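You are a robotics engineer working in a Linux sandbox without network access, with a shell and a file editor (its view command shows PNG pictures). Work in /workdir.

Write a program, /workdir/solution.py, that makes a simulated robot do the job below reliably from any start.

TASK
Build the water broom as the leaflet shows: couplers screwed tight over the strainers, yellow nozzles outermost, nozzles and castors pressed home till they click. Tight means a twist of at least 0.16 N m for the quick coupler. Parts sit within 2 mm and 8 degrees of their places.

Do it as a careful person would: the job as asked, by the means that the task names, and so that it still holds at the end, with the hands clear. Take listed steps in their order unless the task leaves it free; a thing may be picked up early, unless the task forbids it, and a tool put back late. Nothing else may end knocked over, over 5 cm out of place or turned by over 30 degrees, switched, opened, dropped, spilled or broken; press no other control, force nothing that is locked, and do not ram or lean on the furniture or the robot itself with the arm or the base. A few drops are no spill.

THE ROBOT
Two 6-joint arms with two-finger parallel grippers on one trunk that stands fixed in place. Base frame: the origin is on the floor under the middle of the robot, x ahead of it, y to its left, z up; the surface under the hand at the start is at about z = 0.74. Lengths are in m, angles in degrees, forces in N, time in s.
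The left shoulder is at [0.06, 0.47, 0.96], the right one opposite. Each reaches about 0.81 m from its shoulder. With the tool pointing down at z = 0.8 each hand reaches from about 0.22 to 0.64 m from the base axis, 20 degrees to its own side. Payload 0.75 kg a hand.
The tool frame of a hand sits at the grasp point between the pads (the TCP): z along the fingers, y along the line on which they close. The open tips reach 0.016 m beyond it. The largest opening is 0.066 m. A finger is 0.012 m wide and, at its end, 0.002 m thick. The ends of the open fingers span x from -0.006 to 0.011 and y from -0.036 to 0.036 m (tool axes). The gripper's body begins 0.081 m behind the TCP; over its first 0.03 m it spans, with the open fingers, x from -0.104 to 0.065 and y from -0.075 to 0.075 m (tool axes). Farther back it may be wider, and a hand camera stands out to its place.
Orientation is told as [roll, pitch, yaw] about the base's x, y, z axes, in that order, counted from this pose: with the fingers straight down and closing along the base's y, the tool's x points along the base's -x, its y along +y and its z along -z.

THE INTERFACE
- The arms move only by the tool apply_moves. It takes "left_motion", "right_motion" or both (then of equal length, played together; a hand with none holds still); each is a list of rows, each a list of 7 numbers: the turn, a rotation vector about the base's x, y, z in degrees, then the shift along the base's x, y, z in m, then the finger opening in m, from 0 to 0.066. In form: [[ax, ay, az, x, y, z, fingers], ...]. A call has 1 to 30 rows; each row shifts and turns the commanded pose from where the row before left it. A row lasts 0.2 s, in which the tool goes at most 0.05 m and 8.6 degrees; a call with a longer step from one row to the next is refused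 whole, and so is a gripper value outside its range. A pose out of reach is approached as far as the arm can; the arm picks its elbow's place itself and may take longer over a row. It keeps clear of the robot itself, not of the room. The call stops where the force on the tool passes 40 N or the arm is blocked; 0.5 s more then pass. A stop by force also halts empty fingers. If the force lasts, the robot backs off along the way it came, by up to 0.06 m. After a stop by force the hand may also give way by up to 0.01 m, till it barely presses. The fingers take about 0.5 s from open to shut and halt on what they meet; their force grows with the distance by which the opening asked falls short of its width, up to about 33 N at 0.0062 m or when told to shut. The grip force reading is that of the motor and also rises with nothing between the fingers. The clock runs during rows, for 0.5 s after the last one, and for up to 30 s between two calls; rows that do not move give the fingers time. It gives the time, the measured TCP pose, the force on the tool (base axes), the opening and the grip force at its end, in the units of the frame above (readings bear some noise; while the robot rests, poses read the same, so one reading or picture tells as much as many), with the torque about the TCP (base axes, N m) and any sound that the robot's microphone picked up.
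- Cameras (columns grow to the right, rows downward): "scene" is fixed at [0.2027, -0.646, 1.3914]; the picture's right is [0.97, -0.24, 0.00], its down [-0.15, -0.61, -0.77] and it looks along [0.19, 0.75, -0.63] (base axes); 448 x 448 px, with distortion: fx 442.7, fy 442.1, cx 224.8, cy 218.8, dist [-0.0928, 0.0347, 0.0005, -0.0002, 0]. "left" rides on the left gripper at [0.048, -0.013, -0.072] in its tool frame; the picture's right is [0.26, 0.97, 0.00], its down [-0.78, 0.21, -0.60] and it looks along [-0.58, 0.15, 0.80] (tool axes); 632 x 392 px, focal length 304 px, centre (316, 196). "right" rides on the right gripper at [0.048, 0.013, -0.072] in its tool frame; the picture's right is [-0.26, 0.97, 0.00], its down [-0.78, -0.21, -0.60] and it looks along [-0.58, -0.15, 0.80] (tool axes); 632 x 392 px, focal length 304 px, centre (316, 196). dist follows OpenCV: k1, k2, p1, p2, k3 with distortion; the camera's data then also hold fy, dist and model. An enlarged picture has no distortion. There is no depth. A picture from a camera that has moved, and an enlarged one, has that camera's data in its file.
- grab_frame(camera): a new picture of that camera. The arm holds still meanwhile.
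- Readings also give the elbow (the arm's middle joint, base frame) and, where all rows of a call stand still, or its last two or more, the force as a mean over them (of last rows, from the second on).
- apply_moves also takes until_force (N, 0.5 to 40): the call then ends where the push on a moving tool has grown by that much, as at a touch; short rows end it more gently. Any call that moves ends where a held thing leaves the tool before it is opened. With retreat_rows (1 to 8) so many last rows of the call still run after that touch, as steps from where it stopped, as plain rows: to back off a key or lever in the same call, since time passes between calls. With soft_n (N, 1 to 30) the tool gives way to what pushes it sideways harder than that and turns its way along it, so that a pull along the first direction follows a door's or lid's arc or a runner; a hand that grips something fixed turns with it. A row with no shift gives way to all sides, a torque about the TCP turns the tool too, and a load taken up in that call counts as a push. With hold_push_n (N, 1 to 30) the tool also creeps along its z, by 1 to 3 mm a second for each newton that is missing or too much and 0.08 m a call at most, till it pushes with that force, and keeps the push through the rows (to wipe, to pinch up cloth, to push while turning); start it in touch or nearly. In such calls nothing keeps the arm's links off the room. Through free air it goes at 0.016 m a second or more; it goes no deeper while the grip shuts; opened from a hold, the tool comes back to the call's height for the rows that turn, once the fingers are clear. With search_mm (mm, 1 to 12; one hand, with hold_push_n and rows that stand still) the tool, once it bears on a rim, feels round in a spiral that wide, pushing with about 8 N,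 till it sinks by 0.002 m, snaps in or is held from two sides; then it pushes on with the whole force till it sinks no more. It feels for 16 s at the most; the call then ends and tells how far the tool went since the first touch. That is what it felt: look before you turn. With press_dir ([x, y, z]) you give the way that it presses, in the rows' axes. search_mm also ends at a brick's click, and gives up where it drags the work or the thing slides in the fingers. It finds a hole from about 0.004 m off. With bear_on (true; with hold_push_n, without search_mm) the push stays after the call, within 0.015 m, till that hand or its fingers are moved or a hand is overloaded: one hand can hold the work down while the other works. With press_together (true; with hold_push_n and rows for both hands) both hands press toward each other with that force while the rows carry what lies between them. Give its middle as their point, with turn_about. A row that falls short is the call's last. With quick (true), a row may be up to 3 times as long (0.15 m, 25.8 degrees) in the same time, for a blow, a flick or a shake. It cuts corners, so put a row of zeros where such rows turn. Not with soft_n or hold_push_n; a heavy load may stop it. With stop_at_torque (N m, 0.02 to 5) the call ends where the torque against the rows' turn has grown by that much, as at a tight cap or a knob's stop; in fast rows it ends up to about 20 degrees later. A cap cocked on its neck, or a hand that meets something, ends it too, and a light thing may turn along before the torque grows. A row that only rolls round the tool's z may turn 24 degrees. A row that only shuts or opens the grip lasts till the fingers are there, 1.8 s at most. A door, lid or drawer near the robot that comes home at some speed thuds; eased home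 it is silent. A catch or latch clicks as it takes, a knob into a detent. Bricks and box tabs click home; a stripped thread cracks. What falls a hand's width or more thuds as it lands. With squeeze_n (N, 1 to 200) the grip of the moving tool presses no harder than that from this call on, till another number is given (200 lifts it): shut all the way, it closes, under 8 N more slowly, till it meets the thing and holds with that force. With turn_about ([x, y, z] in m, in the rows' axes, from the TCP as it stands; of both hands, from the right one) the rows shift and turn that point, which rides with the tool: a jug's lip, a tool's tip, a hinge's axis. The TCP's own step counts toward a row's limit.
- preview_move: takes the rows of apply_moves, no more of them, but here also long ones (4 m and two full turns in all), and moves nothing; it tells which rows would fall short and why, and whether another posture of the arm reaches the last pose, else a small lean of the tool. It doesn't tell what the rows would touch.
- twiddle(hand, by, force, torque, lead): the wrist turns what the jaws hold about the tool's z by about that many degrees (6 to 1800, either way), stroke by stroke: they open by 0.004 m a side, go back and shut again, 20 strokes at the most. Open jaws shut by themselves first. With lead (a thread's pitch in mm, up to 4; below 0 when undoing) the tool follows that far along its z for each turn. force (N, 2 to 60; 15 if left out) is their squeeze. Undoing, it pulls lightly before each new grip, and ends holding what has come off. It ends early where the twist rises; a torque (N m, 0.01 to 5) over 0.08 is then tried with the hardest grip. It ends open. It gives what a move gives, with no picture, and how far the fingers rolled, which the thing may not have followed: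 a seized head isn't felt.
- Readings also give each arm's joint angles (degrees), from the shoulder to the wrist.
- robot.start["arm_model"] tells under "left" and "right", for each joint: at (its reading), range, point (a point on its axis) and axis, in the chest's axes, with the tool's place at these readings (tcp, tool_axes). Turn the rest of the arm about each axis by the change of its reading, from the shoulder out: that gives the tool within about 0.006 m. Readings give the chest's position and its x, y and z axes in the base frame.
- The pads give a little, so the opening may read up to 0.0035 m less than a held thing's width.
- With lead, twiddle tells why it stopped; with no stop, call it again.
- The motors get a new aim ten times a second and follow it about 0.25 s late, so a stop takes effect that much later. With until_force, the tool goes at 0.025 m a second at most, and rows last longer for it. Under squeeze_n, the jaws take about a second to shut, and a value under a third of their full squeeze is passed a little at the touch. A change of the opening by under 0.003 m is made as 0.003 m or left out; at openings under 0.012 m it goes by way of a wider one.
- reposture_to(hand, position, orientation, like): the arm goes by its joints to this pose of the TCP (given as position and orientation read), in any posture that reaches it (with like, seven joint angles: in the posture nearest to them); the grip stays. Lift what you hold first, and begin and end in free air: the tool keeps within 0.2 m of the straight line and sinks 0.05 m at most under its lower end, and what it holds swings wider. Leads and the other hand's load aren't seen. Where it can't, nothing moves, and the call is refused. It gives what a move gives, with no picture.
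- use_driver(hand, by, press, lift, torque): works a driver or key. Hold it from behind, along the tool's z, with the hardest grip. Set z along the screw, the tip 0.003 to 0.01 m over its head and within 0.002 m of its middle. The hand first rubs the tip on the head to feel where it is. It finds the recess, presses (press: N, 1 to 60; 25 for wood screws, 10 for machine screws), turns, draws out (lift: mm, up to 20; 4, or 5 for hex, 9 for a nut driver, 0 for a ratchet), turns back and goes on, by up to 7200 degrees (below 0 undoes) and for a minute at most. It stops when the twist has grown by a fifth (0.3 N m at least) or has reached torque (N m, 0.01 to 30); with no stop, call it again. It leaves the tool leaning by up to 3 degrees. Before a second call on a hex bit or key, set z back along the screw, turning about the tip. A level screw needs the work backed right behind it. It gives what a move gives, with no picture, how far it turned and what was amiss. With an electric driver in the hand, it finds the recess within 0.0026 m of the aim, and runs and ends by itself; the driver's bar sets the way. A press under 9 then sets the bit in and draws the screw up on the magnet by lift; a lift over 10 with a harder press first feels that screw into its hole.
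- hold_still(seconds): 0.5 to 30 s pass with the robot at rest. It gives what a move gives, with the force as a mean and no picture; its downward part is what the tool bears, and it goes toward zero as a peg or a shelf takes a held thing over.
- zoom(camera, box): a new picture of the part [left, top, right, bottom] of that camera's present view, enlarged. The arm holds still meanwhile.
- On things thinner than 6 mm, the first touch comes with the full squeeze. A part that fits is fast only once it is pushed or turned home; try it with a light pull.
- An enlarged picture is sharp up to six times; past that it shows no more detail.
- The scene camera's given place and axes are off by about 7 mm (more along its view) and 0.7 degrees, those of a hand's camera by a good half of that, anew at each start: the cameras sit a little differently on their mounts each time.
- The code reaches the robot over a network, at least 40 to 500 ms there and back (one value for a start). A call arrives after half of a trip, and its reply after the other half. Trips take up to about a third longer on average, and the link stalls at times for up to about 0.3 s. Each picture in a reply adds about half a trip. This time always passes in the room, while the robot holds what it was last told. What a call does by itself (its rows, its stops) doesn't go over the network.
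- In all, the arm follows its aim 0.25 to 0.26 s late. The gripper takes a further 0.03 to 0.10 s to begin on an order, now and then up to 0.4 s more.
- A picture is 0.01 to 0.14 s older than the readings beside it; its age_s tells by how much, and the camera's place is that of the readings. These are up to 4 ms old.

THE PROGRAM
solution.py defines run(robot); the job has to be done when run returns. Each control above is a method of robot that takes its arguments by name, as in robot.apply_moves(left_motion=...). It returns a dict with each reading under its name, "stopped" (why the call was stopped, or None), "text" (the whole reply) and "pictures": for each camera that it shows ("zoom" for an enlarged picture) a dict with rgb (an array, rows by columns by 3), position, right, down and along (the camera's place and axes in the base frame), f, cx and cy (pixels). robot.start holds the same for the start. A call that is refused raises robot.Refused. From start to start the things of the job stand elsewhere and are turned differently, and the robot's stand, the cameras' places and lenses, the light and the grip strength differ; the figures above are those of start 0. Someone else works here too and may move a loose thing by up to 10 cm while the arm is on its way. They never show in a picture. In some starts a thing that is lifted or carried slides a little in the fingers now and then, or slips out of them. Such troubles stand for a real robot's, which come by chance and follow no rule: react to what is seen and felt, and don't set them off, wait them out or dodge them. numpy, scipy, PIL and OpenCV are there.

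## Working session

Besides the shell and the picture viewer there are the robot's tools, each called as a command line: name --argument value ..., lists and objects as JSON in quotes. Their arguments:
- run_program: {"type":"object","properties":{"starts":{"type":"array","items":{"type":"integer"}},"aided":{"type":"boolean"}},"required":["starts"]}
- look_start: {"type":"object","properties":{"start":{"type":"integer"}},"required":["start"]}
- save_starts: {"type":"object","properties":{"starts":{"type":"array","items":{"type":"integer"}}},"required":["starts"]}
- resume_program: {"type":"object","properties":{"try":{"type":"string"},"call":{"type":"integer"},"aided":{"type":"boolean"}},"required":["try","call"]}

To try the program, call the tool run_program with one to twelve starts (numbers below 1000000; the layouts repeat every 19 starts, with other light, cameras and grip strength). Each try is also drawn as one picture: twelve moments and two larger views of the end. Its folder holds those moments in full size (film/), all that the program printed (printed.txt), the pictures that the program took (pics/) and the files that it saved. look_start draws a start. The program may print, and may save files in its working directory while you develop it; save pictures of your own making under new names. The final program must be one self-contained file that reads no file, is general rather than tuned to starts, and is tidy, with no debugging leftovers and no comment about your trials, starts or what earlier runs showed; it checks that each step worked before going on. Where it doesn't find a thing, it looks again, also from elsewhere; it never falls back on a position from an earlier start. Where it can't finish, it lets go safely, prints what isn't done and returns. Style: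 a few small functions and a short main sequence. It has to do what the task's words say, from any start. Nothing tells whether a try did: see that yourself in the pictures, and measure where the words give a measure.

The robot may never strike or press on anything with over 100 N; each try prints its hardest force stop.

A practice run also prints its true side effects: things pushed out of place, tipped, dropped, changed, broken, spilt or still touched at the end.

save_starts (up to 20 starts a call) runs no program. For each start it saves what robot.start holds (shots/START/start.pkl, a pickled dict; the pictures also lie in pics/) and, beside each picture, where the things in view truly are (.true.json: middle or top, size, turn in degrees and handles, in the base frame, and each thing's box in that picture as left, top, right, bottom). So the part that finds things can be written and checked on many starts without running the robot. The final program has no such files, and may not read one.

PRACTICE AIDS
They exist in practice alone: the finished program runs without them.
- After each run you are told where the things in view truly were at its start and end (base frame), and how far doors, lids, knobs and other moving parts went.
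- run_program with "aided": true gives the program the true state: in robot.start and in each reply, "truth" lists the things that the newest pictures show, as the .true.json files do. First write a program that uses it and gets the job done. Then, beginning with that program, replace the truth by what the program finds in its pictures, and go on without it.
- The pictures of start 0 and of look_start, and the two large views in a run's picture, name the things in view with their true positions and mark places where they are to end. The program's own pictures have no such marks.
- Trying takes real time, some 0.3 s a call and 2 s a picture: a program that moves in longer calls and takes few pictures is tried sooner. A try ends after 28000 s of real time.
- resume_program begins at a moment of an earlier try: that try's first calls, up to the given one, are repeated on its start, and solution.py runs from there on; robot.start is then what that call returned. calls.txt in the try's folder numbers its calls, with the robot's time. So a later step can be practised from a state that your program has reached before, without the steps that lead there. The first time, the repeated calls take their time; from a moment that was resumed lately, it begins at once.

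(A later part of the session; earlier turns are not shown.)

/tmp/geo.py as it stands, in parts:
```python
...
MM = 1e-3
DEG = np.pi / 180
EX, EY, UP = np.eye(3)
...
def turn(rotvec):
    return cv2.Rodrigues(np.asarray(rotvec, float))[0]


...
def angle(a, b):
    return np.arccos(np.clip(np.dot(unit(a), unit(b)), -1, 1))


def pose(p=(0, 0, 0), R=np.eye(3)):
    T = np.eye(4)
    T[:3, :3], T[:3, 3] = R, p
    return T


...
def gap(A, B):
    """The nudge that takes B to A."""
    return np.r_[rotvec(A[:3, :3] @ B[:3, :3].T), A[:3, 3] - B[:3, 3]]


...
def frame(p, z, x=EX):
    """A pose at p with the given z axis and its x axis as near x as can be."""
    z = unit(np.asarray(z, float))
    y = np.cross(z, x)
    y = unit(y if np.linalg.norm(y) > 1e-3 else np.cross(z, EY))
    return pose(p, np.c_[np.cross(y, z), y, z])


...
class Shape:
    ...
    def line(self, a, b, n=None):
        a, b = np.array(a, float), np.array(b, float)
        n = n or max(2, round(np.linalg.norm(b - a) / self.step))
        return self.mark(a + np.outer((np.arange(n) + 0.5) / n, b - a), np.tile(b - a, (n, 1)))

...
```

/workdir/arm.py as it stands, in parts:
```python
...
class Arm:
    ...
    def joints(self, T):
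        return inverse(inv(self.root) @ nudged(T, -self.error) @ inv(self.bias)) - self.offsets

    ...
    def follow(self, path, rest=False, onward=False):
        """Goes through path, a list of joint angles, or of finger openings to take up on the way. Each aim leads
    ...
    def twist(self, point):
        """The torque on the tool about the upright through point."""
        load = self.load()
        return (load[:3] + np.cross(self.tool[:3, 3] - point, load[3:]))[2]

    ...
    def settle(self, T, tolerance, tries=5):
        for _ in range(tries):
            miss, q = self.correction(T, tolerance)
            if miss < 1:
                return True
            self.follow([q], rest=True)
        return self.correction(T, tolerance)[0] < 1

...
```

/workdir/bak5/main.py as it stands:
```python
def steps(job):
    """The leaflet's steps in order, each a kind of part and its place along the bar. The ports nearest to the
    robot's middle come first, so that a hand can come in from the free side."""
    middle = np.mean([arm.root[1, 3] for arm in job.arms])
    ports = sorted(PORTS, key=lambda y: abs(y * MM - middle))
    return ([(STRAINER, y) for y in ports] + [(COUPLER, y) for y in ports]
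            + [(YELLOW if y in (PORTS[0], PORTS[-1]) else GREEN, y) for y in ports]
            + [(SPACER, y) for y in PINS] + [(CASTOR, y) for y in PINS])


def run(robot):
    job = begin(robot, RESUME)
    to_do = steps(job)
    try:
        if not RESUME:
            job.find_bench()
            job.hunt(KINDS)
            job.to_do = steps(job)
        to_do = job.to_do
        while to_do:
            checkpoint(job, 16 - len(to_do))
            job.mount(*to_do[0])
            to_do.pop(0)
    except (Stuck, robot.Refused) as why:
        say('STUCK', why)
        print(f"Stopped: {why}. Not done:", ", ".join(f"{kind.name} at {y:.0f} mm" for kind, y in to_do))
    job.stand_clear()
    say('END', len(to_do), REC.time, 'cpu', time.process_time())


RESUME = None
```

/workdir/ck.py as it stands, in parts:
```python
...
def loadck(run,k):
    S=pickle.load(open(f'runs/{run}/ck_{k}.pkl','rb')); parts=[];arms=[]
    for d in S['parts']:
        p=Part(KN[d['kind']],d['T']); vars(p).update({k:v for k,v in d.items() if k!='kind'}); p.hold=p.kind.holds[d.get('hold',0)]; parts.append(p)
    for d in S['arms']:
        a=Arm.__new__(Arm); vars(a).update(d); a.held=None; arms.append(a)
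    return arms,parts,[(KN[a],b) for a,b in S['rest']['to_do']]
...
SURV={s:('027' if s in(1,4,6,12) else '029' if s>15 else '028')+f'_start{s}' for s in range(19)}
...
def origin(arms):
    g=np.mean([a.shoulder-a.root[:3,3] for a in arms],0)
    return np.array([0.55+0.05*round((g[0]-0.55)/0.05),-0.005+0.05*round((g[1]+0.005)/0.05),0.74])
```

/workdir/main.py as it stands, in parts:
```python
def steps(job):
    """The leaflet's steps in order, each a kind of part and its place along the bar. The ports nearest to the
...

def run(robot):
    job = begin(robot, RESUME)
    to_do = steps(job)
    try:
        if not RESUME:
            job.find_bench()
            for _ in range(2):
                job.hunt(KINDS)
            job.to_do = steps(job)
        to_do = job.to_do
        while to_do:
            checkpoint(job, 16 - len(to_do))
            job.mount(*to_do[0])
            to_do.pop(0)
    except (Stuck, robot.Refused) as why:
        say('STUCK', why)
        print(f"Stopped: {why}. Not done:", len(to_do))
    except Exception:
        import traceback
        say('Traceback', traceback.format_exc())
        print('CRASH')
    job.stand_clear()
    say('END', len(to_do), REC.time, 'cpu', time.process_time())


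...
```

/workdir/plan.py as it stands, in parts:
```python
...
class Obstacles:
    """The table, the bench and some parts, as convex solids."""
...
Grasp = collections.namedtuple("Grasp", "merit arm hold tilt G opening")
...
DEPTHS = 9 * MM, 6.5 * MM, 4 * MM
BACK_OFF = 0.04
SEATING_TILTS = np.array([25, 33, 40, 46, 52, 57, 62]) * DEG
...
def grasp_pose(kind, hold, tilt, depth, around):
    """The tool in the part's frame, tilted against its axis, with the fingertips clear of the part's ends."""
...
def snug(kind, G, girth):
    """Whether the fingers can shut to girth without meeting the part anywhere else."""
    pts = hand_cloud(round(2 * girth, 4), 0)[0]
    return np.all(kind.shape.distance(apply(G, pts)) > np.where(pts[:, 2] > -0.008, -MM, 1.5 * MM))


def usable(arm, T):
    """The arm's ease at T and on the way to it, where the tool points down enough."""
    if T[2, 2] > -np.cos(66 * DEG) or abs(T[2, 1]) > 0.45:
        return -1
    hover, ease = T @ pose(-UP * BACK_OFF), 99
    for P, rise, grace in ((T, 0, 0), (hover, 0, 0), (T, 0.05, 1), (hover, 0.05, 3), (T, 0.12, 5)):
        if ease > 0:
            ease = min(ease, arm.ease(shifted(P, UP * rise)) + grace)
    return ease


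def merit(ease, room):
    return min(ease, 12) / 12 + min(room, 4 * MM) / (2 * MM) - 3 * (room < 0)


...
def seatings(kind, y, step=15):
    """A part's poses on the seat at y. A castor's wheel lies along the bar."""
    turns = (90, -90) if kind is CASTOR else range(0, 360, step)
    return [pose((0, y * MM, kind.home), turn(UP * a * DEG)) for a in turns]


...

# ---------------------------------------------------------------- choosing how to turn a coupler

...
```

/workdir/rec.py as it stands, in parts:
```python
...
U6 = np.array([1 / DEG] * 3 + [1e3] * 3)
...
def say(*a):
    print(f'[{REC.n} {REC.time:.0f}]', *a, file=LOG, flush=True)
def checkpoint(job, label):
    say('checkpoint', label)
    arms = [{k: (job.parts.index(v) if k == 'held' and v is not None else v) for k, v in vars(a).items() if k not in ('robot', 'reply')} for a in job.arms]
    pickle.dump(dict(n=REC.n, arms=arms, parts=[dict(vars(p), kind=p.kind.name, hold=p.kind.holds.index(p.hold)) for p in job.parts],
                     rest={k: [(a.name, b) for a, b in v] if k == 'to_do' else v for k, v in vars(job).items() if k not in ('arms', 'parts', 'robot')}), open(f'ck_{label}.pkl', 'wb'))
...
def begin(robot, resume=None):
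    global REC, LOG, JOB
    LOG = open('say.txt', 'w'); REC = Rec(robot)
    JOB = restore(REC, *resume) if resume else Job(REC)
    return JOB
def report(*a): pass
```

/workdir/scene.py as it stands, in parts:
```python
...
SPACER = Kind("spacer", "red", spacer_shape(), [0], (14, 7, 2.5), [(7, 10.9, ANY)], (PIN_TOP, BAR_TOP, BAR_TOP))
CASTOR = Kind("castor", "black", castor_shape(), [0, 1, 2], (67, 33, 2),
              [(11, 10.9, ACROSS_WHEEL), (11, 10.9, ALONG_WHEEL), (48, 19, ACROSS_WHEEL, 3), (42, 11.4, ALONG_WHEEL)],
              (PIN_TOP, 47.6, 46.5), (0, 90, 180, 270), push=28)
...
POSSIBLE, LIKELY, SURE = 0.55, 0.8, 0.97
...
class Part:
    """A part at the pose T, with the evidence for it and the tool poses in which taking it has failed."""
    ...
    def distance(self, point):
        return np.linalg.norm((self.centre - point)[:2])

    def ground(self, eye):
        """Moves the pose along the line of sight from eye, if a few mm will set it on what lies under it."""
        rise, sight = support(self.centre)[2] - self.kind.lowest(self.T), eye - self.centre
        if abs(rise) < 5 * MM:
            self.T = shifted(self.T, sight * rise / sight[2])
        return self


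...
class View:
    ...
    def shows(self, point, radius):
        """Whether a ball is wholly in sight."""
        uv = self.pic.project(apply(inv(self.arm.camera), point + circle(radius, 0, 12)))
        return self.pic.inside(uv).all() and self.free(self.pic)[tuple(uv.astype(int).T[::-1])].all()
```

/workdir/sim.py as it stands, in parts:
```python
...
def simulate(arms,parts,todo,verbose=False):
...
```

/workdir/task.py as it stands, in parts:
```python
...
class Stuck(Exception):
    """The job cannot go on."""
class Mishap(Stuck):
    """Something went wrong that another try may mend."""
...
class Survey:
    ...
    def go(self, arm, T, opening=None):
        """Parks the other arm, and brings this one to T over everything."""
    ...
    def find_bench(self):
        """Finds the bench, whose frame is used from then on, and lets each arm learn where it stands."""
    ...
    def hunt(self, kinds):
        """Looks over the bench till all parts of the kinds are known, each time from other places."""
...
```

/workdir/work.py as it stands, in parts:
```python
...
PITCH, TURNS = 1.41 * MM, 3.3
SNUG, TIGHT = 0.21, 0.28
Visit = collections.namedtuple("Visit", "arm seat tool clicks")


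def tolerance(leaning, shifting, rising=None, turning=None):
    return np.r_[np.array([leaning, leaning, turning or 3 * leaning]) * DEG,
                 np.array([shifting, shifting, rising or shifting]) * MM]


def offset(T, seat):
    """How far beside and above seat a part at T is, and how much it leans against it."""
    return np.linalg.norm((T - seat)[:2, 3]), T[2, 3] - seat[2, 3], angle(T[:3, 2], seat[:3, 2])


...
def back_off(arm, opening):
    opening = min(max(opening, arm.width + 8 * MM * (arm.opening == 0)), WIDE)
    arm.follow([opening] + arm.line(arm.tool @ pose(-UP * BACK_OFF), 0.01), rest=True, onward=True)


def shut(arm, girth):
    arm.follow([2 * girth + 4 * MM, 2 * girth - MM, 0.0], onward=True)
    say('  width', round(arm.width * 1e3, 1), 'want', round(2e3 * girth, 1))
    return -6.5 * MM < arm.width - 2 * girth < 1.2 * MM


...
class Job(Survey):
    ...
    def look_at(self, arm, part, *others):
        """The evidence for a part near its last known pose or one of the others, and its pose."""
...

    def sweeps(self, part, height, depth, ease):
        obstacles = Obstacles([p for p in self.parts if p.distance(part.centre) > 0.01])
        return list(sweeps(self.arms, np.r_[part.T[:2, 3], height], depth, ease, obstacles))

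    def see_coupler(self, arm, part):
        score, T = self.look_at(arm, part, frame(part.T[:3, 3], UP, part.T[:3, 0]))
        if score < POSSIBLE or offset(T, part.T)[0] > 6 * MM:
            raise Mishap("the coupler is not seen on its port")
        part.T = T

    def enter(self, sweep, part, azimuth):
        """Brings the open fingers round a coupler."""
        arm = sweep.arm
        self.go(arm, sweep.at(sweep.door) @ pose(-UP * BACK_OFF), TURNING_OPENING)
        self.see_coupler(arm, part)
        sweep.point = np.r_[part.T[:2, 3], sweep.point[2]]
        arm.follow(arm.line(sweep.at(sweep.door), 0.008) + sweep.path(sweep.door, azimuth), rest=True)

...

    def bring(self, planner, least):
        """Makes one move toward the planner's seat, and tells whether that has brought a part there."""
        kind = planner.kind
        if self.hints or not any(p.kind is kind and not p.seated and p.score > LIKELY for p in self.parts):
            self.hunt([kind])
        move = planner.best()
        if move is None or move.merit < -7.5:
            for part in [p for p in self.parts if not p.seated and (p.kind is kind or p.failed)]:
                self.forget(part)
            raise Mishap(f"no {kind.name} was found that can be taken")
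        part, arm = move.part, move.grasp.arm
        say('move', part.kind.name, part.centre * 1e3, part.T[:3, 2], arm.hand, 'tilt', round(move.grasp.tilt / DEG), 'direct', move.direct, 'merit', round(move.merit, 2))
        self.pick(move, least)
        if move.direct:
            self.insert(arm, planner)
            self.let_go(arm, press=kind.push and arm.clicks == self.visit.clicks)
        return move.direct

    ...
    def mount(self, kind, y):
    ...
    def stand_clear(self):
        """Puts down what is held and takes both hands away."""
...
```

```bash
cd /workdir && export OMP_NUM_THREADS=1 OPENBLAS_NUM_THREADS=1; (python3 sim.py 0,1,2,3,4,5,6,7,8,9 > s_a.txt 2>&1 &) ; timeout 560 python3 sim.py 10,11,12,13,14,15,16,17,18 > s_b.txt 2>&1; sleep 15; cat s_a.txt s_b.txt | cut -c1-220
```

```text
0 | moves | 19 | t | 28 | tmax | 7 | relay gree 2.3/2.6 g6
1 | moves | 20 | t | 28 | tmax | 3 | NO yellow nozzle
2 | moves | 19 | t | 28 | tmax | 7
3 | moves | 20 | t | 22 | tmax | 2 | relay yell 1.0/1.0 g13
4 | moves | 20 | t | 23 | tmax | 2 | relay cast -0.7/-0.7 g19
5 | moves | 23 | t | 33 | tmax | 4
6 | moves | 23 | t | 26 | tmax | 3 | relay coup 2.8/2.9 g18 | relay coup 1.4/1.4 g14 | relay yell 0.6/0.6 g13 | relay cast 1.4/1.4 g19
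7 | moves | 22 | t | 33 | tmax | 4 | relay coup 2.7/2.9 g18 | relay coup 1.0/1.0 g18 | relay yell -0.6/-0.6 g10
8 | moves | 23 | t | 53 | tmax | 6 | relay coup 2.5/2.8 g18 | relay gree 2.2/2.2 g6 | gree28:-1.1/-1.0/3.3 | relay yell 1.1/1.1 g6
9 | moves | 21 | t | 33 | tmax | 5 | relay gree 1.1/1.1 g6 | relay yell 0.0/0.0 g13
10 | moves | 26 | t | 59 | tmax | 7 | relay coup 2.9/2.9 g18 | relay coup 1.5/1.5 g14 | relay gree 2.2/2.4 g6 | relay yell 2.2/2.4 g6 | relay gree 2.1/2.2 g6 | relay cast 2.1/2.9 g19
11 | moves | 21 | t | 53 | tmax | 10 | relay yell -4.6/-4.6 g13
12 | moves | 24 | t | 77 | tmax | 18 | relay stra -1.0/2.1 g7 | relay gree 1.2/1.2 g13
13 | moves | 20 | t | 22 | tmax | 3 | relay cast 0.7/0.7 g19
14 | moves | 20 | t | 30 | tmax | 3
15 | moves | 22 | t | 27 | tmax | 4 | relay coup 2.6/2.9 g14 | relay gree -0.2/-0.2 g10
16 | moves | 22 | t | 33 | tmax | 4 | relay coup 2.9/2.9 g18 | relay coup 1.7/1.7 g18
17 | moves | 20 | t | 44 | tmax | 8 | relay coup -0.7/-0.7 g14
18 | moves | 20 | t | 20 | tmax | 2 | NO yellow nozzle | relay cast 0.0/0.0 g19
```

```bash
cd /workdir && export OMP_NUM_THREADS=1 OPENBLAS_NUM_THREADS=1; python3 sim.py 11 v | grep -i "yell" | cut -c1-170; grep "move yellow" runs/040_start87/say.txt runs/031_start49/say.txt | cut -c1-170; mkdir -p /tmp/old && cp bak9/*.py ck.py sim.py mont.py /tmp/old/ && ln -sfn /workdir/runs /tmp/old/runs && cd /tmp/old && python3 sim.py 11,12
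```

```text
yellow nozzle 84.3 yellow nozzle [ -56.7 -109.6   10.6] [ 0.9 -0.4 -0. ] right -125 girth 0.0105 direct False 1.61 1.61 2.4
yellow nozzle 84.3 yellow nozzle [-175.    -6.5   10.5] [0. 1. 0.] left 57 girth 0.0105 direct True 2.21 2.17 0.5
yellow nozzle -84.3 yellow nozzle [-79.  -56.1  10.5] [ 0.3  1.  -0. ] right 90 girth 0.013000000000000001 direct False -4.63 -4.63 2.2
yellow nozzle -84.3 yellow nozzle [-168.5   -0.    10.4] [-1.  0.  0.] right 57 girth 0.0105 direct True 2.21 2.17 0.2
11 | moves | 21 | t | 53 | tmax | 10 | relay yell -4.6/-4.6 g13
runs/040_start87/say.txt:[609 1332] move yellow nozzle [ -56.8 -109.5   10.5] [ 0.9 -0.4  0. ] right tilt -110 direct False merit 1.6
runs/040_start87/say.txt:[625 1371] move yellow nozzle [-234.7   -6.7    9.2] [0. 1. 0.] left tilt 62 direct True merit 1.71
runs/040_start87/say.txt:[657 1435] move yellow nozzle [-79.2 -56.4  10.5] [0.3 1.  0. ] right tilt 90 direct False merit -4.66
runs/040_start87/say.txt:[675 1478] move yellow nozzle [-233.6    6.4   11.6] [-0. -1. -0.] right tilt 46 direct True merit 2.42
runs/031_start49/say.txt:[511 1227] move yellow nozzle [ -56.8 -109.9   10.5] [ 0.9 -0.4 -0. ] right tilt -110 direct False merit 1.58
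runs/031_start49/say.txt:[529 1266] move yellow nozzle [-234.6   -7.3    9.6] [0. 1. 0.] left tilt 62 direct True merit 1.9
runs/031_start49/say.txt:[557 1312] move yellow nozzle [-79.  -56.5  10.5] [0.3 1.  0. ] right tilt 90 direct False merit -4.69
runs/031_start49/say.txt:[567 1337] move yellow nozzle [-78.  -55.8  10.1] [ 0.3  1.  -0. ] right tilt 90 direct False merit -4.44
runs/031_start49/say.txt:[571 1348] move yellow nozzle [-73.1 -58.4  12.9] [-0. -0. -1.] right tilt 145 direct False merit 1.82
runs/031_start49/say.txt:[588 1381] move yellow nozzle [-113.7 -125.9   27.3] [-0.5  0.9  0. ] right tilt 62 direct True merit 1.75
11 | moves | 21 | t | 48 | tmax | 10 | relay yell -4.6/-4.6 g13
12 | moves | 24 | t | 81 | tmax | 19 | relay stra -1.0/2.1 g7 | relay gree 1.2/1.2 g13
```

```bash
cd /workdir && ls v | head -60; ls -d runs/00* | head -20
```

```text
a.png
b.png
s1.txt
s2.txt
runs/002_start1
runs/003_start0
runs/004_start4
runs/005_start5
runs/006_start4
runs/007_start14
runs/007_start3
runs/007_start7
runs/008_start14
runs/009_start0
runs/009_start1
runs/009_start2
runs/009_start3
runs/009_start4
runs/009_start5
runs/009_start6
runs/009_start7
runs/009_start8
runs/009_start9
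```

```bash
cd /workdir && ls runs/00[2-8]*/pics/*zoom.png | head -20; python3 - <<'E'
import cv2,glob,numpy as np
fs=sorted(glob.glob('runs/00[2-4]*/pics/*zoom.png'))[:12]
ims=[cv2.resize(cv2.imread(f),(316,196)) for f in fs]
while len(ims)%4: ims.append(np.zeros_like(ims[0]))
cv2.imwrite('v/a.png',np.vstack([np.hstack(ims[i:i+4]) for i in range(0,len(ims),4)]))
E
```

```text
runs/003_start0/pics/001_zoom.png
runs/003_start0/pics/002_zoom.png
runs/004_start4/pics/005_zoom.png
runs/004_start4/pics/006_zoom.png
runs/004_start4/pics/007_zoom.png
runs/004_start4/pics/016_zoom.png
runs/004_start4/pics/017_zoom.png
runs/004_start4/pics/018_zoom.png
runs/004_start4/pics/019_zoom.png
runs/004_start4/pics/020_zoom.png
runs/004_start4/pics/021_zoom.png
runs/005_start5/pics/079_zoom.png
runs/005_start5/pics/083_zoom.png
runs/005_start5/pics/087_zoom.png
runs/006_start4/pics/247_zoom.png
runs/006_start4/pics/248_zoom.png
runs/006_start4/pics/251_zoom.png
runs/006_start4/pics/252_zoom.png
runs/006_start4/pics/255_zoom.png
runs/006_start4/pics/256_zoom.png
```

View /workdir/v/a.png

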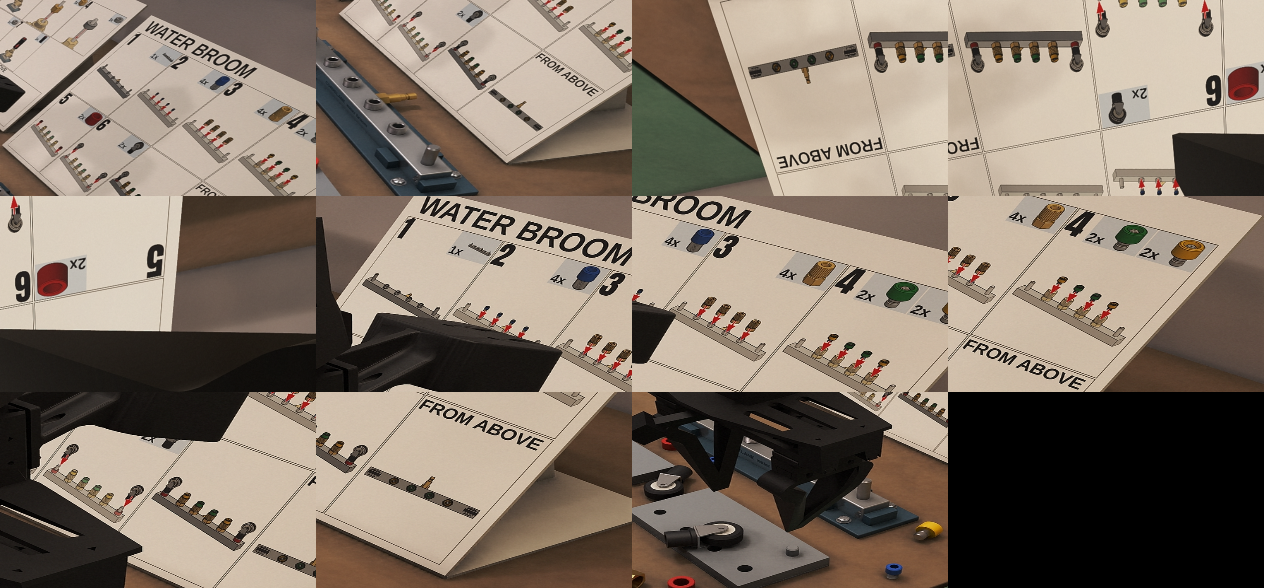

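```bash
cd /workdir && python3 - <<'E'
import cv2,numpy as np
a=cv2.imread('runs/004_start4/pics/005_zoom.png'); b=cv2.imread('runs/004_start4/pics/006_zoom.png')
A=cv2.resize(cv2.rotate(a[70:190,215:470],cv2.ROTATE_180),None,fx=4,fy=4,interpolation=cv2.INTER_CUBIC)
B=cv2.resize(cv2.rotate(b[45:165,35:290],cv2.ROTATE_180),None,fx=4,fy=4,interpolation=cv2.INTER_CUBIC)
cv2.imwrite('v/a.png',np.vstack([A,B]))
E
```

```text
(no output)
```

View /workdir/v/a.png

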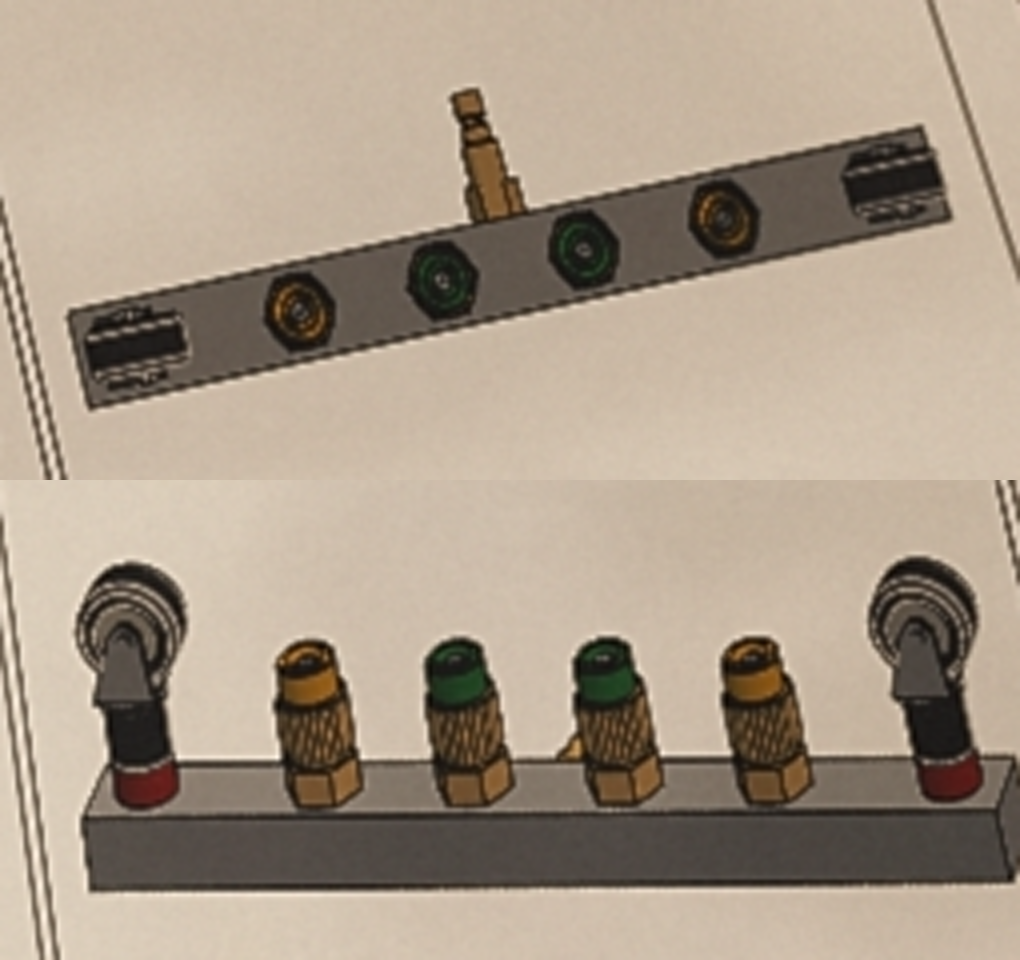

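```bash
cd /workdir && python3 - <<'E'
from ck import *
for s in (77,78,83,84,85):
    arms,parts,_=loadck(f'040_start{s}',15); print(s,[(p.T[:3,3]*1e3,p.T[:3,0]) for p in parts if p.kind is CASTOR and p.seated])
import cv2
im=cv2.imread('runs/040_start87/film.png'); print(im.shape)
E
ls runs/040_start87/film start0/pics
```

```text
77 [(array([   0. , -150. ,   46.5]), array([-0.,  1.,  0.]))]
78 [(array([   0. , -150. ,   46.5]), array([ 0.,  1., -0.]))]
83 [(array([   0. , -150. ,   46.5]), array([ 0.,  1., -0.]))]
84 [(array([   0. , -150. ,   46.5]), array([ 0.1,  1. , -0. ]))]
85 [(array([   0. , -150. ,   46.5]), array([-0.,  1.,  0.]))]
(1000, 1280, 3)
runs/040_start87/film:
00_0s.png
01_39s.png
02_116s.png
03_178s.png
04_289s.png
05_423s.png
06_651s.png
07_899s.png
08_1112s.png
09_1308s.png
10_1614s.png
11_1800s.png

start0/pics:
000_left.json
000_left.png
000_right.json
000_right.png
000_scene.json
000_scene.png
```

View /workdir/runs/040_start87/film.png

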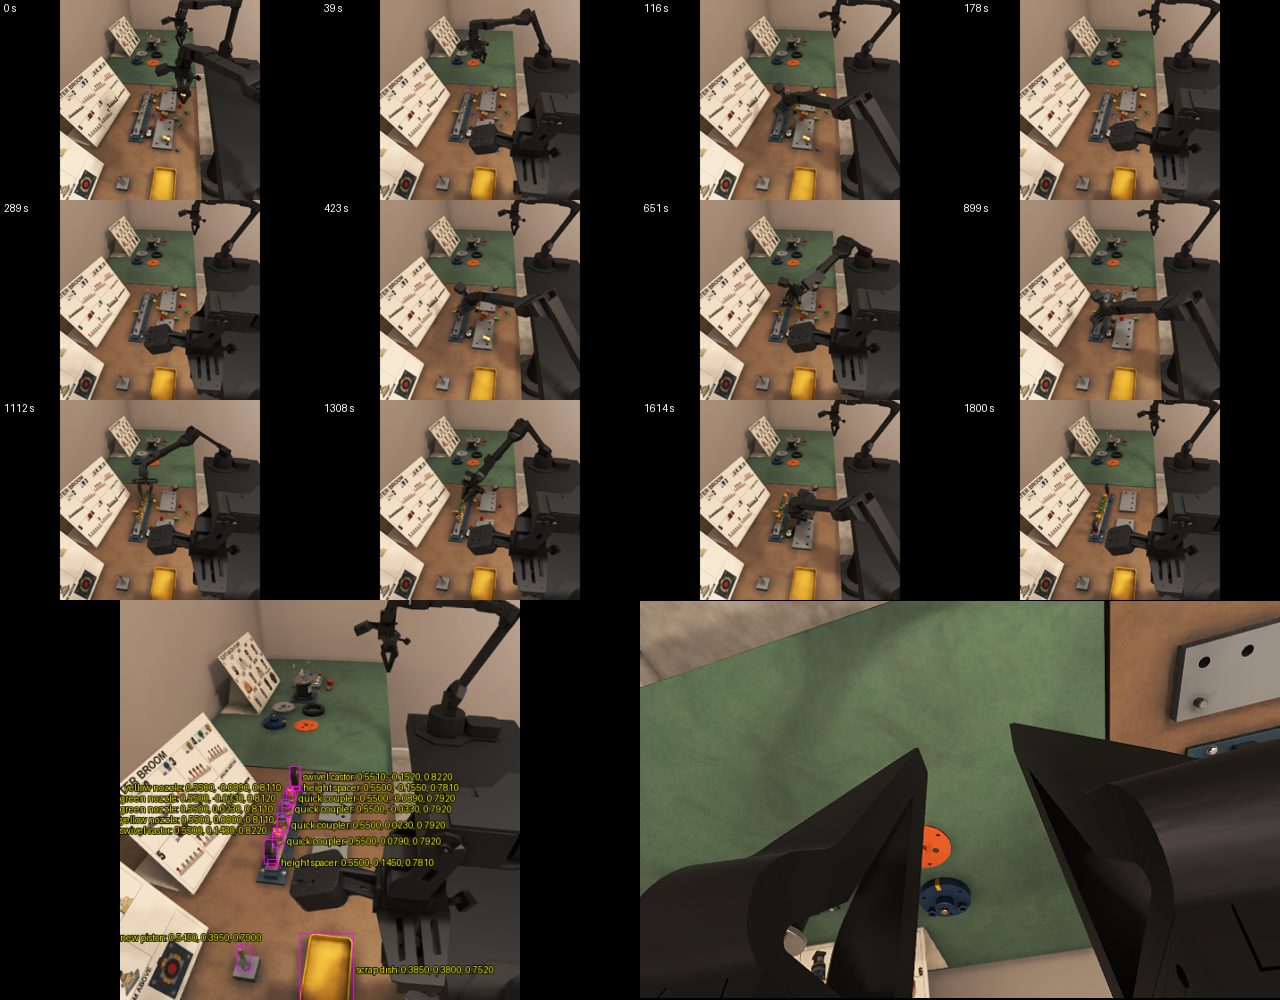

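```bash
cd /workdir && sed -i 's/turns = (90, -90) if kind is CASTOR else/turns = [-90] if kind is CASTOR else/' plan.py && cat > t44.py <<'E'
from sim import *
for s in map(int,sys.argv[1].split(',')):
    arms,parts,todo=loadck(SURV[s],0); todo=steps(types.SimpleNamespace(arms=arms))
    for a in arms: a.error=np.zeros(6)
    parts=[p.ground(p.centre+UP) for p in parts if p.kind is CASTOR]
    for kind,y in todo[:-2]:
        p=Part(kind,pose((0,y*MM,kind.home))); p.seated=True; parts.append(p)
    print('==',s); t=time.time(); n,tmax,out=simulate(arms,parts,todo[-2:],True); print(s,'moves',n,'tmax',round(tmax),*out,sep=' | ',flush=True)
E
export OMP_NUM_THREADS=1 OPENBLAS_NUM_THREADS=1; (python3 t44.py 0,1,2,3,4 > s_a.txt 2>&1 &) ; timeout 560 python3 t44.py 5,6,7,8,9 > s_b.txt 2>&1; sleep 10; cat s_a.txt s_b.txt | sed 's/  */ /g; s/castor //g; s/girth//; s/\[ /[/g' | cut -c1-130
```

```text
== 0
-150 [-26.6 -228.3 12.2] [-1. 0.2 -0. ] right 55  0.0109 direct False 1.39 2.58 5.9
-150 [-235. -160. 33.5] [0. 0. 1.] right 52  0.0109 direct True 1.64 1.61 0.3
150 [-267.1 12.9 12.2] [-0.5 0.9 -0. ] right 90  0.0109 direct False -1.0 2.59 3.9
150 [-235. 0.5 12.4] [0. 1. 0.] right 90  0.0109 direct False -3.0 2.58 5.5
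150 [-235. 0.5 12.4] [0. 1. 0.] left 55  0.0109 direct False -3.47 2.58 6.0
150 [-235. 180. 33.5] [0. 0. 1.] left 52  0.0109 direct True 1.86 1.82 0.2
0 | moves | 6 | tmax | 6 | relay cast -1.0/2.6 g11 | relay cast -3.0/2.6 g11 | relay cast -3.5/2.6 g11
== 1
-150 [-135.1 14. 20.5] [-0.1 -0.9 -0.4] left 110  0.0109 direct False -1.0 2.58 10.3
-150 [-235. 20.5 12.4] [0. 1. 0.] left 55  0.0109 direct False 1.31 2.58 7.9
-150 [-235. -40. 33.5] [0. 0. 1.] right 52  0.0109 direct True 1.86 1.82 0.2
150 [-124.5 106.3 29.3] [0.9 -0.4 -0. ] left 90  0.0109 direct False -1.0 2.58 4.8
150 [-235. 80.5 12.4] [0. 1. 0.] left 55  0.0109 direct False 0.7 2.58 6.1
150 [-235. 80. 33.5] [0. 0. 1.] left 52  0.0109 direct True 1.76 1.76 0.2
1 | moves | 6 | tmax | 10 | relay cast -1.0/2.6 g11 | relay cast -1.0/2.6 g11
== 2
-150 [-196.3 1. 12.2] [-0.5 -0.9 -0. ] left 55  0.0109 direct False 0.86 0.86 5.5
-150 [-235. 60. 33.5] [0. 0. 1.] right 52  0.0109 direct True 1.87 1.82 0.2
150 [-206.9 -114.2 18.4] [1. -0.1 0.2] right 55  0.0109 direct False 1.37 2.58 4.1
150 [-235. -100. 33.5] [0. 0. 1.] left 52  0.0109 direct True 1.82 1.82 0.1
2 | moves | 4 | tmax | 6
== 3
-150 [-146.8 -83.6 29.1] [-1. -0. -0.] right 55  0.0109 direct False 1.4 2.39 7.4
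-150 [-235. -160. 33.5] [0. 0. 1.] right 52  0.0109 direct True 1.73 1.69 0.2
150 [-127.9 -0.9 12.3] [1. -0.1 -0. ] right -110  0.0109 direct False -1.0 2.02 4.4
150 [-235. 0.5 12.4] [0. 1. 0.] left 55  0.0109 direct False -2.9 2.58 5.8
150 [-235. 180. 33.5] [0. 0. 1.] left 52  0.0109 direct True 1.86 1.82 0.2
3 | moves | 5 | tmax | 7 | relay cast -1.0/2.0 g11 | relay cast -2.9/2.6 g11
== 4
-150 [-159. -134.3 29.3] [0.9 -0.4 -0. ] right -90  0.0109 direct False -1.0 2.58 8.1
-150 [-235. -119.5 12.4] [0. 1. 0.] left 55  0.0109 direct False 1.42 2.11 5.9
-150 [-235. -0. 33.5] [0. 0. 1.] right 52  0.0109 direct True 1.87 1.82 0.2
150 [-114.7 4.9 12.1] [-0.8 -0.5 -0. ] left 90  0.019 direct False -1.0 -0.65 3.5
150 [-235. 0.5 13.5] [0. 1. 0.] right 90  0.0109 direct False -3.0 3.0 3.6
150 [-235. 0.5 13.5] [0. 1. 0.] right 90  0.0109 direct False -5.0 3.0 3.6
150 [-235. 0.5 13.5] [0. 1. 0.] right 90  0.0109 direct False -7.0 3.0 3.6
4 | moves | 7 | tmax | 8 | relay cast -1.0/2.6 g11 | relay cast -1.0/-0.7 g19 | relay cast -3.0/3.0 g11 | relay cast -5.0/3.0 g11 
== 5
-150 [-250.5 -113.9 12.3] [0.4 -0.9 -0. ] right 55  0.0109 direct False 1.39 2.58 11.7
-150 [-235. -140. 33.5] [0. 0. 1.] left 52  0.0109 direct True 1.81 1.82 0.3
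150 [-47.1 209.7 12.3] [-1. -0.1 -0. ] left -90  0.0109 direct False -1.0 1.54 7.7
150 [-235. 220.5 13.4] [0. 1. 0.] left -90  0.0109 direct False -3.0 2.96 7.4
150 [-235. 220.5 13.4] [0. 1. 0.] left -90  0.0109 direct False -5.0 2.96 7.2
150 [-235. 220.5 13.4] [0. 1. 0.] left 55  0.0109 direct False -5.4 2.17 7.2
150 [-235. 40. 33.5] [0. 0. 1.] left 0  0.0109 direct False 1.74 2.58 12.7
150 [-235. 220. 33.5] [0. 0. 1.] left 52  0.0109 direct True 1.74 1.71 0.2
5 | moves | 8 | tmax | 13 | relay cast -1.0/1.5 g11 | relay cast -3.0/3.0 g11 | relay cast -5.0/3.0 g11 | relay cast -5.4/2.2 g11
== 6
-150 [-63.9 166. 18. ] [-0.7 -0.7 0.2] left -70  0.019 direct False 1.41 1.41 4.8
-150 [-235.4 19.7 12.4] [-0.9 -0.5 0. ] right 57  0.0109 direct True 2.66 2.58 0.1
150 [-203.2 -265.5 12.3] [1. -0.1 -0. ] right 55  0.0109 direct False 1.35 2.58 2.3
150 [-235. -160. 33.5] [0. 0. 1.] left 52  0.0109 direct True 1.51 1.49 0.1
6 | moves | 4 | tmax | 5 | relay cast 1.4/1.4 g19
== 7
-150 [-153.3 -179.3 29.3] [0.9 0.4 -0. ] right 90  0.0109 direct False -1.0 2.58 7.1
-150 [-96.2 259.1 12.2] [-0.9 0.5 -0. ] left -110  0.0109 direct False -1.0 2.58 6.6
-150 [-235. 240.5 12.4] [0. 1. 0.] left 55  0.0109 direct False 1.38 1.69 6.8
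-150 [-235. 60. 33.5] [0. 0. 1.] right 52  0.0109 direct True 1.87 1.82 0.2
150 [-235. -179.5 12.4] [0. 1. 0.] right 55  0.0109 direct False 1.43 2.58 2.8
150 [-235. -0. 33.5] [0. 0. 1.] left 52  0.0109 direct True 1.87 1.82 0.1
7 | moves | 6 | tmax | 7 | relay cast -1.0/2.6 g11 | relay cast -1.0/2.6 g11
== 8
-150 [-163.5 42. 29.3] [0.8 0.7 -0. ] left 90  0.0109 direct False -1.0 3.0 10.2
-150 [-235. 20.5 12.4] [0. 1. 0.] left 55  0.0109 direct False 0.69 2.58 10.5
-150 [-235. 20. 33.5] [0. 0. 1.] left 52  0.0109 direct True 1.75 1.72 0.3
150 [-131.9 -22.8 23.7] [0.4 0.8 -0.5] left 125  0.0109 direct False -1.0 3.0 4.6
150 [-235. -19.5 13.7] [0. 1. 0.] left 55  0.0109 direct False 0.61 1.06 6.4
150 [-235. 40. 33.5] [0. 0. 1.] left 52  0.0109 direct True 1.67 1.65 0.2
8 | moves | 6 | tmax | 10 | relay cast -1.0/3.0 g11 | relay cast -1.0/3.0 g11
== 9
-150 [-111.4 103.3 29.3] [0.3 1. -0. ] left 55  0.0109 direct False 1.36 2.58 8.5
-150 [-235. -40. 33.5] [0. 0. 1.] right 52  0.0109 direct True 1.86 1.82 0.3
150 [-55.4 -55.6 14.3] [-0.7 -0.7 -0.2] left -70  0.0109 direct False -1.0 1.28 4.4
150 [-235. -39.5 12.4] [0. 1. 0.] left 55  0.0109 direct False 0.62 2.58 6.0
150 [-235. 80. 33.5] [0. 0. 1.] left 52  0.0109 direct True 1.81 1.82 0.2
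9 | moves | 5 | tmax | 9 | relay cast -1.0/1.3 g11
```

```bash
cd /workdir && sed -i 's/turns = \[-90\] if kind is CASTOR else/turns = (90, -90) if kind is CASTOR else/' plan.py && cat >> plan.py <<'E'


def swivels(arms, part, skew, obstacles):
    """The ways to take a fitted castor by its wheel and turn it by skew, or a quarter turn of that: grasp and angle."""
    turns = [skew] if abs(skew) < 110 * DEG else [-np.pi / 2, np.pi / 2]
    for arm, hold, side, tilt, by in itertools.product(arms, CASTOR.holds[2:], (0, np.pi), SEATING_TILTS, turns):
        G, opening = grasp_pose(CASTOR, hold, tilt, DEPTHS[0], hold.side + side), 2 * hold.girth + 12 * MM
        path = [part.T @ pose(R=turn(UP * a)) @ G for a in np.linspace(0, by, 7)]
        ease = min([arm.ease(T) for T in path] + [usable(arm, T, 0.05) for T in path[::6]])
        if ease > 0 and snug(CASTOR, G, hold.girth):
            room = min(obstacles.room(T, opening, BACK_OFF) for T in path)
            yield Grasp(merit(ease, room) - abs(tilt - 40 * DEG) + ease / 100, arm, hold, tilt, G, opening), by
E
python3 - <<'E'
s=open('/workdir/plan.py').read()
s=s.replace('''def usable(arm, T):
    """The arm's ease at T and on the way to it, where the tool points down enough."""''','''def usable(arm, T, above=0.12):
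    """The arm's ease at T and on the way to it from above, where the tool points down enough."""''')
s=s.replace("(hover, 0.05, 3), (T, 0.12, 5))","(hover, 0.05, 3), (T, above, 5))")
s=s.replace("# ---------------------------------------------------------------- choosing how to turn a coupler","# ---------------------------------------------------------------- choosing how to turn a coupler or a castor")
open('/workdir/plan.py','w').write(s)
E
cat > t45.py <<'E'
from sim import *
for h in CASTOR.holds[2:]: print([[bool(snug(CASTOR,grasp_pose(CASTOR,h,t,DEPTHS[0],h.side+s),h.girth))*1 for t in SEATING_TILTS] for s in (0,np.pi)])
for s in range(19):
    arms,parts,todo=loadck(SURV[s],0); todo=steps(types.SimpleNamespace(arms=arms)); parts=[]
    for a in arms: a.error=np.zeros(6)
    for kind,y in todo:
        p=Part(kind,pose((0,y*MM,kind.home),turn(UP*np.pi/2))); p.seated=True; parts.append(p)
    out=[]
    for p in parts[-2:]:
        seat=pose(p.T[:3,3],turn(-UP*np.pi/2)); ob=Obstacles([o for o in parts if o.distance(p.centre)>0.01])
        for _ in range(3):
            skew=gap(seat,p.T)[2]
            if abs(skew)<0.05: break
            g,by=max(swivels(arms,p,skew,ob),key=lambda o:o[0].merit,default=(None,0))
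            if g is None: out.append('NONE'); break
            out.append(f'{g.arm.hand[0]} t{g.tilt/DEG:.0f} g{g.hold.girth*1e3:.0f} {by/DEG:.0f} m{g.merit:.1f}'); p.T=p.T@pose(R=turn(UP*by))
    print(s,origin(arms)[:2]*1e3,*out,sep=' | ')
E
export OMP_NUM_THREADS=1 OPENBLAS_NUM_THREADS=1; time python3 t45.py
```

```text
[[1, 1, 1, 1, 1, 1, 1], [1, 1, 1, 1, 1, 1, 1]]
[[1, 1, 1, 1, 1, 1, 1], [1, 1, 1, 1, 1, 1, 1]]
0 | [550.  -5.] | r t33 g19 90 m3.0 | r t33 g11 90 m3.0 | l t33 g19 -90 m3.1 | l t33 g11 -90 m3.1
1 | [550.  95.] | r t40 g19 90 m3.1 | r t40 g11 90 m3.1 | l t33 g19 -90 m3.0 | l t33 g11 -90 m3.0
2 | [550.  45.] | r t40 g19 90 m3.1 | r t40 g11 90 m3.1 | l t33 g19 -90 m3.0 | l t25 g11 -90 m3.0
3 | [550.  -5.] | r t33 g19 90 m3.1 | r t33 g11 90 m3.0 | l t33 g19 -90 m3.1 | l t33 g11 -90 m3.1
4 | [550.  -5.] | r t33 g19 90 m3.1 | r t33 g11 90 m3.1 | l t33 g19 -90 m3.0 | l t33 g11 -90 m3.0
5 | [550. 145.] | r t46 g19 90 m2.5 | r t46 g11 90 m2.5 | l t33 g19 -90 m3.0 | l t25 g11 -90 m3.0
6 | [600.  45.] | r t46 g19 90 m2.4 | r t46 g11 90 m2.2 | l t33 g11 90 m3.0 | l t33 g19 90 m3.0
7 | [550.  -5.] | r t33 g19 90 m3.1 | r t33 g11 90 m3.1 | l t33 g19 -90 m3.1 | l t33 g11 -90 m3.1
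8 | [550. 145.] | r t46 g19 90 m2.1 | r t46 g11 90 m2.1 | l t25 g19 -90 m3.0 | l t25 g11 -90 m3.0
9 | [550.  95.] | r t40 g19 90 m3.1 | r t40 g11 90 m3.1 | l t33 g19 -90 m3.0 | l t33 g11 -90 m3.0
10 | [550.  45.] | r t33 g19 90 m3.1 | r t33 g11 90 m3.1 | l t25 g19 -90 m3.0 | l t25 g11 -90 m3.0
11 | [550.  -5.] | r t33 g19 90 m3.1 | r t33 g11 90 m3.1 | l t33 g19 -90 m3.1 | l t33 g11 -90 m3.1
12 | [550.  45.] | r t33 g19 90 m3.1 | r t33 g11 90 m3.0 | l t33 g19 -90 m3.0 | l t33 g11 -90 m3.0
13 | [550.  -5.] | r t33 g19 90 m3.1 | r t33 g11 90 m3.1 | l t33 g19 -90 m3.0 | l t33 g11 -90 m3.0
14 | [550.  -5.] | r t33 g19 90 m3.1 | r t33 g11 90 m3.0 | l t33 g19 -90 m3.0 | l t33 g11 -90 m3.0
15 | [600. -55.] | r t33 g19 90 m3.0 | r t33 g11 90 m3.0 | l t46 g11 90 m2.1 | l t46 g19 90 m2.2
16 | [550.  -5.] | r t33 g19 90 m3.0 | r t33 g11 90 m3.0 | l t33 g19 -90 m3.1 | l t33 g11 -90 m3.1
17 | [550.  45.] | r t33 g19 90 m3.1 | r t33 g11 90 m3.1 | l t25 g19 -90 m3.0 | l t25 g11 -90 m3.0
18 | [550.  -5.] | r t33 g19 90 m3.0 | r t33 g11 90 m3.0 | l t33 g19 -90 m3.0 | l t33 g11 -90 m3.0
real	0m9.789s
user	0m9.198s
sys	0m0.269s
```

```bash
cd /workdir && python3 - <<'E'
s=open('work.py').read()
s=s.replace('''    def see_coupler(self, arm, part):
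        score, T = self.look_at(arm, part, frame(part.T[:3, 3], UP, part.T[:3, 0]))
        if score < POSSIBLE or offset(T, part.T)[0] > 6 * MM:
            raise Mishap("the coupler is not seen on its port")
        part.T = T
''','''    def see_seated(self, arm, part, turns=(0,)):
        """Looks at a part on its seat, which may have turned by one of the angles."""
        score, T = self.look_at(arm, part, *(upright(part.T, a) for a in turns))
        if score < POSSIBLE or offset(T, part.T)[0] > 6 * MM:
            raise Mishap(f"the {part.kind.name} is not seen on its seat")
        part.T = T
''').replace("self.see_coupler(","self.see_seated(")
s=s.replace('''    def sweeps(self, part, height, depth, ease):
        obstacles = Obstacles([p for p in self.parts if p.distance(part.centre) > 0.01])
        return list(sweeps(self.arms, np.r_[part.T[:2, 3], height], depth, ease, obstacles))
''','''    def around(self, part):
        return Obstacles([p for p in self.parts if p.distance(part.centre) > 0.01])

    def sweeps(self, part, height, depth, ease):
        return list(sweeps(self.arms, np.r_[part.T[:2, 3], height], depth, ease, self.around(part)))
''')
s=s.replace('''    def bring(self''','''    def turn_wheel(self, part, grasp, by):
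        arm, G = grasp.arm, grasp.G
        goal = upright(part.T, by)
        self.go(arm, upright(part.T) @ G @ pose(-UP * BACK_OFF), grasp.opening)
        self.see_seated(arm, part)
        start, by = upright(part.T), gap(goal, upright(part.T))[2]
        arm.follow(arm.line(start @ G, 0.008), rest=True)
        arm.settle(start @ G, tolerance(2, 1.2), 3)
        if shut(arm, grasp.hold.girth):
            for angles in np.array_split(np.linspace(0, by, 13)[1:], 4):
                arm.follow([arm.joints(upright(start, a) @ G) for a in angles], onward=True)
                say('  swivel', round(angles[-1] / DEG), 'w', round(arm.width * 1e3, 1), 'twist', round(arm.twist(start[:3, 3]), 2), np.array(arm.reply[arm.hand + '_force']), gap(arm.tool, upright(start, angles[-1]) @ G) * U6)
                if abs(arm.twist(start[:3, 3])) > TIGHT:
                    break
        turned = gap(arm.tool, start @ G)[2]
        back_off(arm, grasp.opening)
        self.see_seated(arm, part, (turned, turned + np.pi))

    def swivel(self, part):
        """Turns a fitted castor till its wheel trails the way that the leaflet shows."""
        for _ in range(6):
            skew = gap(pose(R=turn(UP * TRAIL)), upright(part.T))[2]
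            say('skew', round(skew / DEG, 1))
            if abs(skew) < 4 * DEG:
                return
            ways = list(swivels(self.arms, upright(part.T), skew, self.around(part)))
            if not ways:
                break
            try:
                self.turn_wheel(part, *max(ways, key=lambda way: way[0].merit))
            except Mishap as mishap:
                say('MISHAP', mishap)
                report(f"{mishap}; trying again")
        raise Stuck("a castor's wheel could not be turned to where the leaflet shows it")

    def bring(self''')
s=s.replace("SNUG, TIGHT = 0.21, 0.28\n","SNUG, TIGHT = 0.21, 0.28\nTRAIL = -90 * DEG\n")
open('work.py','w').write(s)
s=open('plan.py').read()
s=s.replace('''def swivels(arms, part, skew, obstacles):
    """The ways to take a fitted castor by its wheel and turn it by skew, or a quarter turn of that: grasp and angle."""''','''def upright(T, turned=0.0):
    """The pose T without its lean, and turned about its axis."""
    return frame(T[:3, 3], UP, T[:3, 0]) @ pose(R=turn(UP * turned))


def swivels(arms, start, skew, obstacles):
    """The grasps and angles to turn a castor at start by its wheel: by skew, or by a quarter turn if that is too far."""''')
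s=s.replace("path = [part.T @ pose(R=turn(UP * a)) @ G for","path = [upright(start, a) @ G for")
open('plan.py','w').write(s)
open('e14.py','w').write(open('main.py').read().split('def run')[0]+'''def run(robot):
    job = begin(robot, None)
    try:
        job.find_bench()
        job.hunt([SPACER, CASTOR])
        job.to_do = to_do = steps(job)[-4:]
        while to_do:
            checkpoint(job, 16 - len(to_do))
            job.mount(*to_do[0])
            to_do.pop(0)
        checkpoint(job, 16)
        for part in job.parts:
            if part.kind is CASTOR and part.seated:
                job.swivel(part)
    except (Stuck, robot.Refused) as why:
        say('STUCK', why)
        print(f"Stopped: {why}.")
    job.stand_clear()
    say('END', len(to_do), REC.time, 'cpu', time.process_time())
''')
E
grep -n "def frame" -A8 geo.py; ./mk.sh e14.py
```

```text
67:def frame(p, z, x=EX):
68-    """A pose at p with the given z axis and its x axis as near x as can be."""
69-    z = unit(np.asarray(z, float))
70-    y = np.cross(z, x)
71-    y = unit(y if np.linalg.norm(y) > 1e-3 else np.cross(z, EY))
72-    return pose(p, np.c_[np.cross(y, z), y, z])
73-
74-
75-def heading(a):
```

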